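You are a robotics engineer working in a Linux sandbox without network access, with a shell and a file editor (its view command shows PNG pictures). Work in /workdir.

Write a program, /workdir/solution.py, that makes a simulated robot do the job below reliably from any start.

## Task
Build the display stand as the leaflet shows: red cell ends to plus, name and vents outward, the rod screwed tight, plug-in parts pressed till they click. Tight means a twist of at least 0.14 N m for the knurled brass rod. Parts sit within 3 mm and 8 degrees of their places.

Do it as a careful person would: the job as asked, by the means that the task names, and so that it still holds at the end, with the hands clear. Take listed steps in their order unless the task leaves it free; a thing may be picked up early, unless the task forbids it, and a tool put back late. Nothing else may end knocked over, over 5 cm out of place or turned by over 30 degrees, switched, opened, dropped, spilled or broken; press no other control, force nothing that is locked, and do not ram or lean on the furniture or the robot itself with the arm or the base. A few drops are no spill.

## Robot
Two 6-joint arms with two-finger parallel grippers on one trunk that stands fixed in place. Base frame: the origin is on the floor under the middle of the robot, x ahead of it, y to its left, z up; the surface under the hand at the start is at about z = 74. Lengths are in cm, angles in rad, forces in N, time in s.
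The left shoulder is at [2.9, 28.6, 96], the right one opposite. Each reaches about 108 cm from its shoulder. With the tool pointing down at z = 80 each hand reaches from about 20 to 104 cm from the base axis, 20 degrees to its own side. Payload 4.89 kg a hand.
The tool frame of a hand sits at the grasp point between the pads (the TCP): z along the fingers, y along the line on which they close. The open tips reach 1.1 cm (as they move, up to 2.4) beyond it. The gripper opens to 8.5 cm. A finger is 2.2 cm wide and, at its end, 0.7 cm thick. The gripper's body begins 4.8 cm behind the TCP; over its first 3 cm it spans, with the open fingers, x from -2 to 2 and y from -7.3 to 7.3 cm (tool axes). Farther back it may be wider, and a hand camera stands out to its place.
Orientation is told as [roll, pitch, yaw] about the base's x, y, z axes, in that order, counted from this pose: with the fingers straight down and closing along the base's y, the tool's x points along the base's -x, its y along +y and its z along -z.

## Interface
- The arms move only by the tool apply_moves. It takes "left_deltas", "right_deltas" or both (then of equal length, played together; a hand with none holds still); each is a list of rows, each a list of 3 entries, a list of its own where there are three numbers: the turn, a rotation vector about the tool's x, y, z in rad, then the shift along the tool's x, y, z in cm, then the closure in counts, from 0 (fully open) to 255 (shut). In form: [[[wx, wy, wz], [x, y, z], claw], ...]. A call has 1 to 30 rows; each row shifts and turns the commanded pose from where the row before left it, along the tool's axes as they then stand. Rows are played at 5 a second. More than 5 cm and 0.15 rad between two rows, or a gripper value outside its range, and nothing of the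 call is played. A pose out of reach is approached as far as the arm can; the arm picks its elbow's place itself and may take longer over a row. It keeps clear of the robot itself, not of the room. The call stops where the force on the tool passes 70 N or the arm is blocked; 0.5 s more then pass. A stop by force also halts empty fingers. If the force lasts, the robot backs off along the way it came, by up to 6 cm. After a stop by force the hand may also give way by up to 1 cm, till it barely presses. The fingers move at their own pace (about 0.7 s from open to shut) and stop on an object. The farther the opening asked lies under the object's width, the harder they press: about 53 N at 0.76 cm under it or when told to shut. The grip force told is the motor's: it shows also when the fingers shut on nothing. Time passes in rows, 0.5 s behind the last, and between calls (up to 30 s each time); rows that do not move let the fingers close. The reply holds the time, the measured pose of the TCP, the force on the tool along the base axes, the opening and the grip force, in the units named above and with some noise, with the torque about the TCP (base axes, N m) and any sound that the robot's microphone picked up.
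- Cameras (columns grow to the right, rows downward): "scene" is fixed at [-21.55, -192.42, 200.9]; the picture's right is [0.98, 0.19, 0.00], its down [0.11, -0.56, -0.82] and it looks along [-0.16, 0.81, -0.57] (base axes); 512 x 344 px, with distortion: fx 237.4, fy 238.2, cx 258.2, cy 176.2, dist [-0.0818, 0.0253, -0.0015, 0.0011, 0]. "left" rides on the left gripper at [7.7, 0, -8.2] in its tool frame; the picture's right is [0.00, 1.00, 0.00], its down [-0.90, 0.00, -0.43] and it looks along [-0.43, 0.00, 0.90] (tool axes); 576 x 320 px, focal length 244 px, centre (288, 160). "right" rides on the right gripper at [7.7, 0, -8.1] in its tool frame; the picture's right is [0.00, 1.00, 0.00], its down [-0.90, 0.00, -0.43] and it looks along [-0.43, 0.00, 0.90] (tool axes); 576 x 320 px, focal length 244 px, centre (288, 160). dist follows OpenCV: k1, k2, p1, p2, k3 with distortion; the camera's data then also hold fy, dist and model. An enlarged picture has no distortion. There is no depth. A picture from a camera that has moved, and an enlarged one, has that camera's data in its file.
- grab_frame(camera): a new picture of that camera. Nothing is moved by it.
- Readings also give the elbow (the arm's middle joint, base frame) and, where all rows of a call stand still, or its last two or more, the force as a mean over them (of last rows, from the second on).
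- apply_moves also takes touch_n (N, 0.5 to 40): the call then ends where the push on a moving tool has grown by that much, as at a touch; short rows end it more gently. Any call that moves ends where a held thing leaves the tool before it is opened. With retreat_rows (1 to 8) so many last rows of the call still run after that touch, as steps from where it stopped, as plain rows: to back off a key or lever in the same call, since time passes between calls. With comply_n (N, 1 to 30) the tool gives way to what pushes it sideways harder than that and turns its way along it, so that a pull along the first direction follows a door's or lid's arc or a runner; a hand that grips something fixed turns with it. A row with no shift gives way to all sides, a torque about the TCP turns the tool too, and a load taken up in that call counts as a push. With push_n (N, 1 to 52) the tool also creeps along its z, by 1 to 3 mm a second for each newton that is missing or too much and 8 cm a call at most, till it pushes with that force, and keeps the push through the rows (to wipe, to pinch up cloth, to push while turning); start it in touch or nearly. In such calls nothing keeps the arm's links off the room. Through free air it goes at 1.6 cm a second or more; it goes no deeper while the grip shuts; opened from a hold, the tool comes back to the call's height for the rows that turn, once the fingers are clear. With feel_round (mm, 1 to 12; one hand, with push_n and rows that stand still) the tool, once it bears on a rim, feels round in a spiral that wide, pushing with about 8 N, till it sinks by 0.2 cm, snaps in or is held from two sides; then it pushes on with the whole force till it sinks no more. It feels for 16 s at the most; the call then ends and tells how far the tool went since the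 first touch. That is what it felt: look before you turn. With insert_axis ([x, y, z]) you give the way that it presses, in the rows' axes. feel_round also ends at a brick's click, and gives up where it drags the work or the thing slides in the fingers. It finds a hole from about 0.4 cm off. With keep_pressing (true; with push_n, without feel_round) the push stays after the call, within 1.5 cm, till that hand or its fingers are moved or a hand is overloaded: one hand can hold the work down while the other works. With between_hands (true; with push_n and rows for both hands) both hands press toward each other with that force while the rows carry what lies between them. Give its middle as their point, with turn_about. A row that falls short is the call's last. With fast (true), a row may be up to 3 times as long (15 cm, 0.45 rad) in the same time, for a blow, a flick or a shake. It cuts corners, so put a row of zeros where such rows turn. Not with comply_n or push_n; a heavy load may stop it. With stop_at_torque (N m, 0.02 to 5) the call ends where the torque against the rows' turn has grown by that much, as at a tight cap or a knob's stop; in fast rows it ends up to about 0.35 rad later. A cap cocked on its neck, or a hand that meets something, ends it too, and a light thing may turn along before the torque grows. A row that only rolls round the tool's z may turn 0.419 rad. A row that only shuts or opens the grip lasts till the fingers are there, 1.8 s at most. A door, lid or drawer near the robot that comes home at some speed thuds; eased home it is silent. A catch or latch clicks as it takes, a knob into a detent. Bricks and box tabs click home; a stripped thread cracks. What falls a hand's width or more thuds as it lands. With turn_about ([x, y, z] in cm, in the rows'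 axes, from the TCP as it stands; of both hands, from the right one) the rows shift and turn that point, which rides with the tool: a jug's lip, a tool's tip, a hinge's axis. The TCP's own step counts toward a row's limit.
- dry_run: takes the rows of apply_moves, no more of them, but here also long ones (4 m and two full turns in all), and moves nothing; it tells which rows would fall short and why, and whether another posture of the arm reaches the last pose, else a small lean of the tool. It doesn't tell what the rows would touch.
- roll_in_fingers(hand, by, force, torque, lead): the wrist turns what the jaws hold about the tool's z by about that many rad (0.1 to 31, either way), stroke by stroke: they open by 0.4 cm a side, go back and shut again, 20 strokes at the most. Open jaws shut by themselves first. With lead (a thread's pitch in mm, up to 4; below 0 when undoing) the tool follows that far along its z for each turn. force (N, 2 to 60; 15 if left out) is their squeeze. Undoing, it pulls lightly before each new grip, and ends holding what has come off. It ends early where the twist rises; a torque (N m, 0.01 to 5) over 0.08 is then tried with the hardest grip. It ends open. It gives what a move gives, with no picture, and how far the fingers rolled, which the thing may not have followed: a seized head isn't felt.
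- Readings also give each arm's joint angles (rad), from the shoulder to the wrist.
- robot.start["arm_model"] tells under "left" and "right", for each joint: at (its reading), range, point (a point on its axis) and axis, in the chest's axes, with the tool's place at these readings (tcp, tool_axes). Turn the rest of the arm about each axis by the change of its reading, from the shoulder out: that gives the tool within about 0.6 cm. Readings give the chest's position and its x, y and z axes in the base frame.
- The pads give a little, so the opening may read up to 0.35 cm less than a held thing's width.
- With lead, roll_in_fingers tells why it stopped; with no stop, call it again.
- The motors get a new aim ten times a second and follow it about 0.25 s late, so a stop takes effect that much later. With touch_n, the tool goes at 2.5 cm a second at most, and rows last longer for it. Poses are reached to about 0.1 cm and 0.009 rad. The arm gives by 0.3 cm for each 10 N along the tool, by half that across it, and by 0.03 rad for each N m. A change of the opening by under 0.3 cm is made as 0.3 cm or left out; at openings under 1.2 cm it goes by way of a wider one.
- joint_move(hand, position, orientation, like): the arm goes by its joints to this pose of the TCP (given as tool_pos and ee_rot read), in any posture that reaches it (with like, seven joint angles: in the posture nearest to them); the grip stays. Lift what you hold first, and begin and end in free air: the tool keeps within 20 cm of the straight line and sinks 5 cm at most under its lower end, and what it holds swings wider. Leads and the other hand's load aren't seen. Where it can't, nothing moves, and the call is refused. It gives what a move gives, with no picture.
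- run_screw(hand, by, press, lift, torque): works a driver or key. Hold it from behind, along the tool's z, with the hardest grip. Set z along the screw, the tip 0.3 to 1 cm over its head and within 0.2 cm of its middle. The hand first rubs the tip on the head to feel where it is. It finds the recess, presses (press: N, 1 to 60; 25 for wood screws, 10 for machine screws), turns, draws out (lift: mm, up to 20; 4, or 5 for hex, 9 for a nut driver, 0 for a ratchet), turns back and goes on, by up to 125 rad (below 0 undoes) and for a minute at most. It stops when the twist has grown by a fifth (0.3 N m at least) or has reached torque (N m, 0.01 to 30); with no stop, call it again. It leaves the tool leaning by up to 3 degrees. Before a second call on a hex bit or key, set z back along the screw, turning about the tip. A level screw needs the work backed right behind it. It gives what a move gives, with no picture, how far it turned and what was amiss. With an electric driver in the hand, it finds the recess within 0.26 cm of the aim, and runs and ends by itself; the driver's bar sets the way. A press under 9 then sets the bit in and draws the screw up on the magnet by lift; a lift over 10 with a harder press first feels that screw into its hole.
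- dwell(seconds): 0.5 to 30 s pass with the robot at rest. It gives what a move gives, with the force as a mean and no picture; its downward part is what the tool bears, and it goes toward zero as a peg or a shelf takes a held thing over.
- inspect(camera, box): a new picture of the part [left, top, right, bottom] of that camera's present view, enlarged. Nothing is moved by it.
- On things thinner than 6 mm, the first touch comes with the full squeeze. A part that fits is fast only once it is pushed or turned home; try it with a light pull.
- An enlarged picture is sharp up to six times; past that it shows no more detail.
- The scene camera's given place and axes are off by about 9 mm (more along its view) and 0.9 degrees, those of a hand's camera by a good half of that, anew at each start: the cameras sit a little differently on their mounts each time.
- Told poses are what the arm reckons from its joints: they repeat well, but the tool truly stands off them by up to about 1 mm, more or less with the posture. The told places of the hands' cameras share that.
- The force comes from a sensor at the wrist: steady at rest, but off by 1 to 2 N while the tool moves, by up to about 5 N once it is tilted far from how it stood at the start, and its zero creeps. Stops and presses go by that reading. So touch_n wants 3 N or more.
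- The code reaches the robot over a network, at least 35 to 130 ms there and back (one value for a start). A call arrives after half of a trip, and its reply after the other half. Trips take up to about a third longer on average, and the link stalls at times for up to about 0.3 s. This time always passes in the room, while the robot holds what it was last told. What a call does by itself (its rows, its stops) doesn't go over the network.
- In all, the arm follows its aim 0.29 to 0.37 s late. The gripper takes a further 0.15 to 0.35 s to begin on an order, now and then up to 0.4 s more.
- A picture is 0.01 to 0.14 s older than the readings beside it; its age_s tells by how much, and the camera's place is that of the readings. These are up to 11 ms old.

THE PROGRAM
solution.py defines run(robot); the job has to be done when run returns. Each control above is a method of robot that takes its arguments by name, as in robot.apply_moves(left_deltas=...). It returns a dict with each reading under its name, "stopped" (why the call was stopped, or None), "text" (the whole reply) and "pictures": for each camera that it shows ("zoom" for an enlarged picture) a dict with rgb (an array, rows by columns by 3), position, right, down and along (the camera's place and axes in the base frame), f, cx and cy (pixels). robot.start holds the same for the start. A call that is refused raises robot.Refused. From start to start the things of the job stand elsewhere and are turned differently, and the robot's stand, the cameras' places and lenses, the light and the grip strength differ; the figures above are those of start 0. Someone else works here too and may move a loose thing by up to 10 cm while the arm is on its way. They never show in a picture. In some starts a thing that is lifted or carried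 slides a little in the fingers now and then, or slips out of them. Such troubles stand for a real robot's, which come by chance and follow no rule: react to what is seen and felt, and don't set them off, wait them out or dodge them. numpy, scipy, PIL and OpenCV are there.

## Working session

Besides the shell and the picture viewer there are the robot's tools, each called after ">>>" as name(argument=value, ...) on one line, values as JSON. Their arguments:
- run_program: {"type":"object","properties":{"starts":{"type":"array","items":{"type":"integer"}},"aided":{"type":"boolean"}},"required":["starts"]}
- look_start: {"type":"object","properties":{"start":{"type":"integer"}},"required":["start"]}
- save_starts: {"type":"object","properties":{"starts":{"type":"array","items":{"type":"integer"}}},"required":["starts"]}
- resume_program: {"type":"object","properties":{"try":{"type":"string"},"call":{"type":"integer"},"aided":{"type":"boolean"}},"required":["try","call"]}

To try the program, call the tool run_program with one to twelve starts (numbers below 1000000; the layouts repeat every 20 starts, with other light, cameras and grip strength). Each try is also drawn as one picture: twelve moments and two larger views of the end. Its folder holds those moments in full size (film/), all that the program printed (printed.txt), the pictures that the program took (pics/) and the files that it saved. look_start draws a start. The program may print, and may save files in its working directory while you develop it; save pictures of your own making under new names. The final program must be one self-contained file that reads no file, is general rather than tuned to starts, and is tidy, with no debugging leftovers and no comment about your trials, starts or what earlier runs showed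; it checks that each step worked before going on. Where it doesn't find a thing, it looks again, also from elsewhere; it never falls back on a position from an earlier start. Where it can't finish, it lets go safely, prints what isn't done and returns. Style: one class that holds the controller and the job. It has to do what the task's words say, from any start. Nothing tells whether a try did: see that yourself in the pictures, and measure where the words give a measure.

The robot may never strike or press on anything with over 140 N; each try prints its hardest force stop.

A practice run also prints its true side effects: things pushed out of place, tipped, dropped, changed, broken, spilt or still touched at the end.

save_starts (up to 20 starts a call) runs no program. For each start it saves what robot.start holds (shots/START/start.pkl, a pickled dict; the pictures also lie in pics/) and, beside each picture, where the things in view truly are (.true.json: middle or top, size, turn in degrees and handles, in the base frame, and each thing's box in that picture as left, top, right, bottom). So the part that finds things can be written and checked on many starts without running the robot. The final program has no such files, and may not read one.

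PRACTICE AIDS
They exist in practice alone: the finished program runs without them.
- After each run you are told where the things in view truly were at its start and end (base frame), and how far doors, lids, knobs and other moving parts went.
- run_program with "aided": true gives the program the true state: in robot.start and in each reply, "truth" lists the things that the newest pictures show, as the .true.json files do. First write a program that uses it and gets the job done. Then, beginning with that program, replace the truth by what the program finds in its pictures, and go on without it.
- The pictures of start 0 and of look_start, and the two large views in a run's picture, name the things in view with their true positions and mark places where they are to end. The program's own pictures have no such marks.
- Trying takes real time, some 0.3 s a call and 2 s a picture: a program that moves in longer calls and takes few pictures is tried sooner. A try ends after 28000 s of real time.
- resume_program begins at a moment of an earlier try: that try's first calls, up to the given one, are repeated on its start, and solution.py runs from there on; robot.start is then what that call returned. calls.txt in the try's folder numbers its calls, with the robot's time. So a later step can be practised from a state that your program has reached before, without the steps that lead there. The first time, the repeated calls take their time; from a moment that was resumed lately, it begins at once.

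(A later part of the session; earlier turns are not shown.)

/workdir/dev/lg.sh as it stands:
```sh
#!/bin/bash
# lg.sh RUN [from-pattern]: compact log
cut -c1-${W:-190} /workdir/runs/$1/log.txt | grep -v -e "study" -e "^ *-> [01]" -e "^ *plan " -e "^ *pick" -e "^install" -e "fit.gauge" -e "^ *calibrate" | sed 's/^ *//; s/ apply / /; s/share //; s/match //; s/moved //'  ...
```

```bash
cd /workdir/dev && W=330 ./lg.sh 015_start0 | grep -v -e "fit.glance" -e "fit.weigh" -e creep | sed "s/stopped in row [0-9]*://"
```

```text
fit[identify] weight #50 0.87 0.81 [.001 -.001 -.] [. . -.001]
insert weight @59
fit[host_pose] stand #62 0.87 0.34 [.024 -.001 -.005] [-. . -.]
settle x3 off [.01 .01 .04] rot [-.001 .001 .004] p[72.47 -3.88 87.12]
#66 t107 r n30 push6 comp1 p[72.45 -3.91 80.43] f[0.1, 0.0, -1.2] w3.91 
#67 t111 r n17 push6 comp1 p[72.51 -3.9 78.73] f[-0.7, -0.3, 6.8] w3.91 
fit[identify] cell #76 0.91 0.89 [-.002 .003 .012] [. -. .002]
insert front cell @85
fit[host_pose] stand #88 0.88 0.50 [.006 .001 -.022] [-. . .]
settle x1 off [.03 -.02 -.06] rot [.004 .003 -.001] p[70.15 2.53 80.53]
#90 t149 l n8 push4 comp1 p[70.19 2.54 79.67] f[-1.1, 0.5, 3.6] w1.39 
#91 t152 l n8 push20 p[70.18 2.53 79.09] f[-5.0, 2.5, 19.8] w1.39 heard: snap
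insert back cell @108
fit[host_pose] stand #111 0.90 0.57 [-.009 -.01 .] [. . -.]
settle x1 off [-. -.04 .01] rot [.001 -. -.002] p[73.92 2.47 80.51]
#113 t186 l n8 push4 comp1 p[73.94 2.53 79.71] f[0.1, 0.8, 2.7] w1.39 
#114 t189 l n8 push20 p[73.97 2.49 79.11] f[-4.6, 2.8, 19.9] w1.39 heard: snap
set_down <[52.03 3.01 73.95] 0> @131
#135 t224 l n11 touc3 p[53.34 .84 78.33] f[0.5, -0.8, 0.7] w0.88  TOUCH
fit[identify] dimmer #141 0.75 0.68 [-.002 -.002 -.004] [-. . -.001]
insert dimmer @150
fit[host_pose] stand #153 0.91 0.32 [-.023 -.025 .003] [. . .]
settle x1 off [. -.01 .07] rot [.003 -.004 -.002] p[72.02 -7.74 80.38]
#155 t254 l n8 push4 comp1 p[72. -7.76 79.51] f[-0.7, 0.0, 4.2] w2.01 
#156 t257 l n8 push20 p[72.05 -7.79 79.49] f[-3.6, 0.8, 19.0] w2.01 
#157 t259 l n8 push35 p[72.05 -7.77 79.36] f[-9.2, 6.3, 36.1] w2.01 heard: snap
fit[identify] relay #165 0.86 0.37 [. -. -.003] [. . -.]
insert relay @174
fit[host_pose] dimmer #177 0.75 0.32 [.013 .033 .071] [-.003 -.004 -.]
settle x1 off [.04 -.03 -.03] rot [.003 .001 .001] p[72.03 -10.95 80.91]
#179 t293 l n8 push4 comp1 p[72.07 -11. 80.48] f[-0.9, -0.3, 4.1] w1.5 
#180 t295 l n8 push20 p[72.04 -10.99 80.18] f[-4.4, 3.2, 18.8] w1.5 
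#181 t298 l n8 push35 p[72.07 -11. 79.88] f[-7.7, 5.5, 34.2] w1.5 heard: snap
fit[identify] long panel #189 0.92 0.17 [-.007 .002 -.034] [. -. .001]
insert name panel @198
fit[host_pose] stand #201 0.90 0.22 [.069 -.007 -.008] [-. . .001]
settle x4 off [-. -.03 -.] rot [.004 .001 -.001] p[67.25 -.04 85.4]
#206 t339 l n30 push6 comp1 p[67.28 -.03 81.72] f[-0.1, -0.3, 0.5] w0.61 
#207 t343 l n13 push6 comp1 p[67.29 -.04 80.75] f[0.0, -1.3, 3.7] w0.61 
fit[identify] long panel #215 0.92 0.02 [-.002 . -.055] [. -. -.001]
insert vent panel @224
fit[host_pose] stand #227 0.80 0.28 [.005 -.008 -.002] [-. . .]
settle x1 off [.04 .01 .07] rot [.001 .001 -.001] p[76.86 -.02 85.44]
#229 t379 l n30 push6 comp1 p[76.9 .01 80.83] f[-0.6, 0.8, 5.3] w0.61 
fit[identify] end panel #237 0.78 0.55 [-.006 . -.075] [. -. -.]
insert left panel @246
fit[host_pose] stand #249 0.85 0.16 [.002 -.024 .012] [. -. -.001]
settle x1 off [-.04 .02 -.07] rot [.003 .001 -.002] p[72.17 6.52 85.87]
#251 t416 l n30 push6 comp1 p[72.16 6.57 81.27] f[0.6, -2.2, 4.8] w0.61 
fit[identify] end panel #259 0.82 0.07 [-.004 .001 -.065] [-. -. -.]
insert right panel @268
fit[host_pose] stand #271 0.81 0.16 [-.002 .045 .006] [. -. .001]
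settle x3 off [.04 .01 .02] rot [.005 .002 .001] p[72.15 -12.64 85.96]
#275 t454 l n30 push6 comp1 p[72.15 -12.67 81.26] f[-0.9, 0.2, 5.8] w0.61 
fit[identify] lid #284 0.97 0.61 [-.003 -.004 .001] [-. . .]
insert lid @293
fit[host_pose] stand #296 0.00 -0.62 [. . .] [. . .]
settle x1 off [-.01 -.03 -.] rot [.003 -.001 -.] p[72.09 -2.99 87.22]
#298 t496 r n30 push6 comp1 p[71.99 -3.01 83.18] f[0.3, 0.8, 3.9] w4.79 
fit[identify] flange #306 0.94 0.51 [-.003 .001 -.001] [-. -. -.001]
insert flange @315
fit[host_pose] stand #318 0.76 -0.67 [.012 .012 .005] [-. -. .]
settle x2 off [-. .05 -.03] rot [-.003 .003 -.001] p[72.15 -3.03 87.04]
#321 t535 r n21 push6 comp1 p[72.24 -2.98 84.79] f[-1.3, -0.6, 5.6] w3.4 
set_down <[52.07 -9.01 73.97] 0> @338
#342 t569 r n12 touc3 p[50.2 -9.04 79.09] f[1.4, 0.3, 0.4] w1.05  TOUCH
fit[identify] rod #348 0.91 0.73 [-. -.002 -.003] [-. . .001]
insert rod @357
fit[host_pose] stand #360 0.77 -0.70 [-.011 -.012 .005] [-. -. .]
settle x1 off [.02 .03 -.01] rot [. .002 .004] p[72.05 -3.06 92.16]
screw @361
#362 t597 r n12 push4 comp1 p[72. -3.05 91.72] f[-1.3, 0.1, 3.4] w1.05 
{'stopped': None, 'time': 663.3, 'right_tool_pos': [72.04, -3.03, 91.39], 'right_ee_rot': [0.0, 0.016, -2.258], 'right_force': [0.0, 0.7, -0.4], 'right_mean force': [0.08, 0.63, -0.45], 'right_wrist_torque': [-0.12, 0.0, 0.0], 'right_width': 1.6, 'right_gripper_force': 0.0, 'right_elbow': [31.97, -31.61, 127.99], 'fingers 
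#364 t663 roll_ r n0 by20 forc30 torq0.22 lead1.25 p[72.04 -3.03 91.39] f[0.0, 0.7, -0.4] w1.6 fingers rolled: 17.977 | strokes: 7
{'stopped': 'the twist at the wrist rose to the torque asked for', 'time': 735.8, 'right_tool_pos': [72.08, -3.02, 91.02], 'right_ee_rot': [0.0, -0.001, -1.786], 'right_force': [0.1, 0.0, -0.7], 'right_mean force': [0.27, 0.1, -0.65], 'right_wrist_torque': [-0.03, 0.01, 0.02], 'right_width': 1.6, 'right_gripper_force': 0.1
#365 t736 roll_ r n0 by20 forc30 torq0.22 lead1.25 p[72.08 -3.02 91.02] f[0.1, 0.0, -0.7] w1.6 fingers rolled: 15.097 | strokes: 7 | stopped: the twist at the wrist rose to the torque asked for
fit[identify] knob #373 0.52 0.73 [-.012 -.005 .018] [. . .035]
insert knob @382
fit[host_pose] dimmer #385 0.65 -0.94 [-.021 .036 .012] [-. . .002]
settle x1 off [-.02 .03 .06] rot [-.004 .001 -.001] p[72.05 -7.72 84.96]
#387 t771 r n8 push4 comp1 p[72.08 -7.74 83.84] f[-0.6, -0.4, 5.9] w2.35 
#388 t774 r n8 push20 p[72.11 -7.74 83.81] f[-5.0, -2.6, 20.1] w2.35 
#389 t776 r n8 push35 p[72.08 -7.74 83.67] f[-9.0, -4.0, 33.7] w2.35 heard: snap
fit[identify] head #397 0.84 0.86 [-.001 . -.] [-. -. -.002]
insert head @406
fit[host_pose] rod #409 0.85 0.90 [-.046 -.019 .028] [-.002 -.003 -.003]
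settle x2 off [.01 -. .] rot [-.001 .002 -.001] p[72.14 -3.01 96.06]
#412 t808 r n8 push4 comp1 p[72.14 -2.99 95.53] f[-0.3, 0.2, 3.3] w2.35 
#413 t810 r n8 push20 p[72.15 -2.98 95.31] f[-3.8, -1.9, 19.5] w2.35 
#414 t813 r n8 push35 p[72.2 -2.98 94.65] f[-3.3, -2.5, 33.1] w2.35 heard: snap
END
```

```bash
cd /workdir/dev && ls -la && wc -l geo.py models.py ctrl.py see.py plan.py job.py && cat mk.py && cat dbg.py && cat lg.sh
```

```text
total 14380
drwxr-xr-x 2 agent agent     4096 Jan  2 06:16 .
drwxr-xr-x 7 agent agent     4096 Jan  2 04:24 ..
-rw-r--r-- 1 agent agent    56700 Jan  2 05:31 _all.py
-rw-r--r-- 1 agent agent      869 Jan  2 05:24 a.out
-rw-r--r-- 1 agent agent      685 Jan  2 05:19 b.out
-rw-r--r-- 1 agent agent    10253 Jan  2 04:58 cal.pkl
-rw-r--r-- 1 agent agent      204 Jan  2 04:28 cam0.pkl
-rw-r--r-- 1 agent agent   138903 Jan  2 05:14 cloth.pkl
-rw-r--r-- 1 agent agent     2638 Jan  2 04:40 collect.py
-rw-r--r-- 1 agent agent    10161 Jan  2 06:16 ctrl.py
-rw-r--r-- 1 agent agent     7541 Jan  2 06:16 dbg.py
-rw-r--r-- 1 agent agent     1430 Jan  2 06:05 exp1.py
-rw-r--r-- 1 agent agent    13649 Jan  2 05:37 geo.py
-rw-r--r-- 1 agent agent     6918 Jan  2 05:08 har.py
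-rw-r--r-- 1 agent agent    16761 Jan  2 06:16 job.py
-rwxr-xr-x 1 agent agent      297 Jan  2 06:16 lg.sh
-rw-r--r-- 1 agent agent      813 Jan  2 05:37 mk.py
-rw-r--r-- 1 agent agent    11283 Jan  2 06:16 models.py
-rw-r--r-- 1 agent agent      866 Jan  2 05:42 mont.py
-rw-r--r-- 1 agent agent     5543 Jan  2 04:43 off.py
-rw-r--r-- 1 agent agent     9306 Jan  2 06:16 plan.py
-rw-r--r-- 1 agent agent 13558516 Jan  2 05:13 poses.pkl
-rw-r--r-- 1 agent agent    13385 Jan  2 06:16 see.py
-rw-r--r-- 1 agent agent      119 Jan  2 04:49 sh.py
-rw-r--r-- 1 agent agent     1780 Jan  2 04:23 t1.py
-rw-r--r-- 1 agent agent     1441 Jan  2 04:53 t10.py
-rw-r--r-- 1 agent agent     2750 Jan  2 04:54 t11.py
-rw-r--r-- 1 agent agent     1441 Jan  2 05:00 t12.py
-rw-r--r-- 1 agent agent     1872 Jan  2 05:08 t13.py
-rw-r--r-- 1 agent agent     1312 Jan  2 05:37 t14.py
-rw-r--r-- 1 agent agent      697 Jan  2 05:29 t15.py
-rw-r--r-- 1 agent agent     2219 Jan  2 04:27 t2.py
-rw-r--r-- 1 agent agent     2179 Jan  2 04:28 t3.py
-rw-r--r-- 1 agent agent     3296 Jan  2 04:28 t4.py
-rw-r--r-- 1 agent agent      681 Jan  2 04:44 t5.py
-rw-r--r-- 1 agent agent      719 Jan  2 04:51 t6.py
-rw-r--r-- 1 agent agent      327 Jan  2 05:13 t7.out
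-rw-r--r-- 1 agent agent     1256 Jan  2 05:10 t7.py
-rw-r--r-- 1 agent agent      469 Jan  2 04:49 t8.py
-rw-r--r-- 1 agent agent     1556 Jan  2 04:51 t9.py
-rw-r--r-- 1 agent agent   719941 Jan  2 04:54 tones.pkl
-rw-r--r-- 1 agent agent      410 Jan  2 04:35 vw.py
  296 geo.py
  176 models.py
  186 ctrl.py
  206 see.py
  149 plan.py
  346 job.py
 1359 total
# build solution.py:  mk.py final | mk.py [stop=PART] [from=RUN:PART] [extra=file]
import sys,base64,pickle,glob
src=''.join(open('/workdir/dev/'+f).read() for f in ['geo.py','models.py','ctrl.py','see.py','plan.py','job.py'])
if sys.argv[1:]!=['final']:
    a=dict(x.split('=') for x in sys.argv[1:]); state=None
    if 'from' in a:
        run,part=a['from'].split(':'); d=glob.glob(f'/workdir/runs/{run}*')[0]; raw=open(f'{d}/ck_{part}.pkl','rb').read()
        state=base64.b64encode(raw).decode(); print('try',d.split('/')[-1],'call',pickle.loads(raw)['count'])
    src+=open('/workdir/dev/dbg.py').read()+f"\nSTOP={a.get('stop','').replace('_',' ')!r}\nSTATE={state!r}\n"
    if 'extra' in a: src+=open('/workdir/dev/'+a['extra']).read()
compile(src,'s','exec'); open('/workdir/solution.py','w').write(src)


# ================= development hooks =================
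import pickle, time, base64, traceback, functools
np.set_printoptions(precision=3, suppress=True, linewidth=200, formatter={"float": lambda v: f"{v:.3f}".rstrip("0").replace("0.", ".", int(abs(v) < 1))})
LOG = open("log.txt", "w", buffering=1)
DEPTH = [0]
def log(*a): LOG.write("  " * DEPTH[0] + " ".join(str(x) for x in a) + "\n")
def brief(x):
    if isinstance(x, np.ndarray) and x.shape == (4, 4): return f"<{x[:3, 3].round(2)} {np.degrees(np.arccos(np.clip(x[2, 2], -1, 1))):.0f}>"
    if isinstance(x, Record):
        if hasattr(x, "name"): return x.name
        if hasattr(x, "rating"): return f"{x.rating:.2f} {brief(getattr(x, 'pose', None))}"
        if hasattr(x, "take"): return f"step {x.hand} seat={x.seating} w{x.grasp.width} take{brief(x.take)} give{brief(x.give)}"
        return "R"
    if isinstance(x, np.ndarray): return str(x) if x.size < 8 else "A"
    if isinstance(x, (list, tuple)): return "(" + ",".join(brief(y) for y in x[:3]) + ")"
    if isinstance(x, float): return f"{x:.3f}"
    return str(x)
class Spy:
    def __init__(self, robot, count): self.r, self.count, self.start, self.Refused = robot, count, robot.start, robot.Refused
    def __getattr__(self, name):
        def call(**k):
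            r = getattr(self.r, name)(**k); self.count += 1
            if name in ("inspect", "grab_frame"): return r
            h = k.get("hand") or ("left" if "left_deltas" in k else "right")
            opts = {a: (brief(np.array(v)) if isinstance(v, list) else v) for a, v in k.items() if "deltas" not in a and a != "hand"}
            extra = [l for l in r["text"].split("\n") if l and not l.startswith(("left_", "right_", "chest", "time", "truth", "head pan")) and "joints allow" not in l]
            extra = [l.split("; the commanded")[0].replace("the force on the tool changed by as much as was asked", "TOUCH").replace(f" ({h} hand)", "").replace(f"the {h} tool went since the first touch", "went") for l in extra]
            opts.pop("insert_axis", 0)
            if name == "roll_in_fingers": log({a: v for a, v in r.items() if not a.startswith(("left", "chest", "text", "pictures")) and "joint" not in a})
            if (opts and list(opts) != ["touch_n"]) or extra or VERBOSE:
                log(f"#{self.count} t{r['time']:.0f} {name[:5]} {h[0]} n{len(k.get(h + '_deltas', []))} {" ".join(a[:4] + str(v) for a, v in opts.items())} p{np.array(r[h + '_tool_pos'])} f{r[h + '_force']} w{r[h + '_width']}", " | ".join(extra)[:400])
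            return r
        return call
VERBOSE = False
def hook(name, quiet=False):
    f = getattr(StandBuilder, name)
    @functools.wraps(f)
    def g(self, *a, **k):
        if not quiet: log(name, *[brief(x) for x in a[:1]], f"@{self.robot.count}")
        DEPTH[0] += not quiet; t = time.time()
        try: r = f(self, *a, **k)
        finally: DEPTH[0] -= not quiet
        if (r is not None and r is not True) or quiet: log(" " if not quiet else name, *([brief(x) for x in a] if quiet else []), "->", brief(r), f"{time.time() - t:.0f}s" if time.time() - t > 3 else "")
        return r
    setattr(StandBuilder, name, g)
FITS = []
def crop(view, body, pose, size=240):
    p = project(view, carry(pose, body.corners)); p = np.clip(p, 0, view.rgb.shape[1::-1]); m = (p.min(0) + p.max(0)) / 2; h = max(np.ptp(p, axis=0).max() * .6, 10); sc = size / 2 / h
    M = np.float32([[sc, 0, size / 2 - m[0] * sc + .5 * sc - .5], [0, sc, size / 2 - m[1] * sc + .5 * sc - .5]])
    im = cv2.warpAffine(view.rgb, M, (size, size), flags=cv2.INTER_CUBIC)
    idx = outline(body, pose, view, [(gripper(round(view.width, 1))[:6], view.tool)])
    if len(idx):
        for u, v in (project(view, carry(pose, body.points[idx])) - m) * sc + size / 2 - .5: cv2.circle(im, (int(u * 16), int(v * 16)), 8, (0, 255, 255), -1, cv2.LINE_AA, 4)
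    return np.ascontiguousarray(im[::-1, ::-1])
def install_hooks():
    S = StandBuilder
    ov, of, oi = S.view, S.fit, S.install
    def view(self, hand, shot):
        v = ov(self, hand, shot); v.rgb = shot["rgb"]; v.call = self.robot.count; return v
    def fit(self, body, pose, views, *a, **k):
        r = of(self, body, pose, views, *a, **k)
        import sys
        who = sys._getframe(1).f_code.co_name
        if who not in ("rated", "calibrate", "<genexpr>"):
            kind = [n for n, b in self.shapes.items() if b is body][0]
            v = views[-1]
            log(f"fit[{who}] {kind} #{v.call} share {r[1]:.2f} match {self.match(body, r[0], views):.2f} moved {carry(r[0], body.middle) - carry(pose, body.middle)} {rotvec(r[0] @ inverse(pose))}")
            if len(views) == 1 and v.rgb.shape == v.image.shape: cv2.imwrite(f"fit_{v.call:04d}_{kind.replace(' ', '')}_{who.strip('<>')}.jpg", crop(v, body, r[0], 320)[..., ::-1])
        return r
    def install(self, part):
        state = {k: v for k, v in self.__dict__.items() if k not in ("robot", "shapes", "parts", "shots", "fixtures", "reply")}
        state["parts"] = {n: {k: v for k, v in p.__dict__.items() if k != "body"} for n, p in self.parts.items()}
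        state["shots"] = {h: {**{k: self.shots[h][k] for k in ("f", "cx", "cy")}, "shape": self.shots[h]["rgb"].shape} for h in HANDS}
        state["reply"] = {k: v for k, v in self.reply.items() if k not in ("pictures", "truth", "arm_model")}
        state["count"] = self.robot.count
        pickle.dump(state, open(f"ck_{part.name.replace(' ', '_')}.pkl", "wb"))
        if part.name == STOP: raise RuntimeError("stop asked")
        return oi(self, part)
    S.view, S.fit, S.install = view, fit, install
    for n in HOOKED:
        if hasattr(S, n): hook(n)
    for n in ("plan", "calibrate"): hook(n, True)
    oc = S.creep
    def creep(self, goal, stride, force, *a, **k):
        r = oc(self, goal, stride, force, *a, **k)
        if self.held: log(f"creep {stride} {force} off {(self.tool(self.hand) - goal)[:3, 3].round(2)} rot {rotvec(self.tool(self.hand) @ inverse(goal))} z {self.tool(self.hand)[2, 3]:.2f} f{self.reply[self.hand + '_force']}")
        return r
    S.creep = creep
    ost = S.settle
    def settle(self, tool):
        n = self.robot.count; ost(self, tool); self.robot.ref = tool
        log(f"settle x{self.robot.count - n} off {(self.tool(self.hand) - tool)[:3, 3].round(2)} rot {rotvec(self.tool(self.hand) @ inverse(tool))} p{tool[:3, 3].round(2)}")
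    S.settle = settle
    orr = S.route
    def route(self, hand, goal):
        r = orr(self, hand, goal)
        if not r: log("NO ROUTE", brief(self.aim[hand]), brief(goal))
        return r
    S.route = route
HOOKED = "survey install study pick set_down insert press screw verify recover let_go".split()
def restore(robot, state):
    b = StandBuilder.__new__(StandBuilder)
    b.__dict__.update(state); b.robot = robot
    b.shapes = {"stand": stand_shape(), **part_shapes()}
    b.parts = {n: Record(**p, body=b.shapes[p["kind"]]) for n, p in state["parts"].items()}
    b.shots = {h: {**s, "rgb": np.zeros(s["shape"], np.uint8)} for h, s in state["shots"].items()}
    b.fixtures = np.r_[fixture_points(), b.shapes["stand"].cloud]
    return b
def run(robot):
    install_hooks(); t = time.time()
    try:
        if STATE:
            state = pickle.loads(base64.b64decode(STATE)); b = restore(Spy(robot, state["count"]), state)
        else: b = StandBuilder(Spy(robot, 0))
        b.work()
        log("END")
    except Exception:
        log(traceback.format_exc()); print(traceback.format_exc()[-600:])
    print(f"real {time.time() - t:.0f}s")
#!/bin/bash
# lg.sh RUN [from-pattern]: compact log
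cut -c1-${W:-190} /workdir/runs/$1/log.txt | grep -v -e "study" -e "^ *-> [01]" -e "^ *plan " -e "^ *pick" -e "^install" -e "fit.gauge" -e "^ *calibrate" | sed 's/^ *//; s/ apply / /; s/share //; s/match //; s/moved //' | sed -n "/${2:-.}/,\$p"
```

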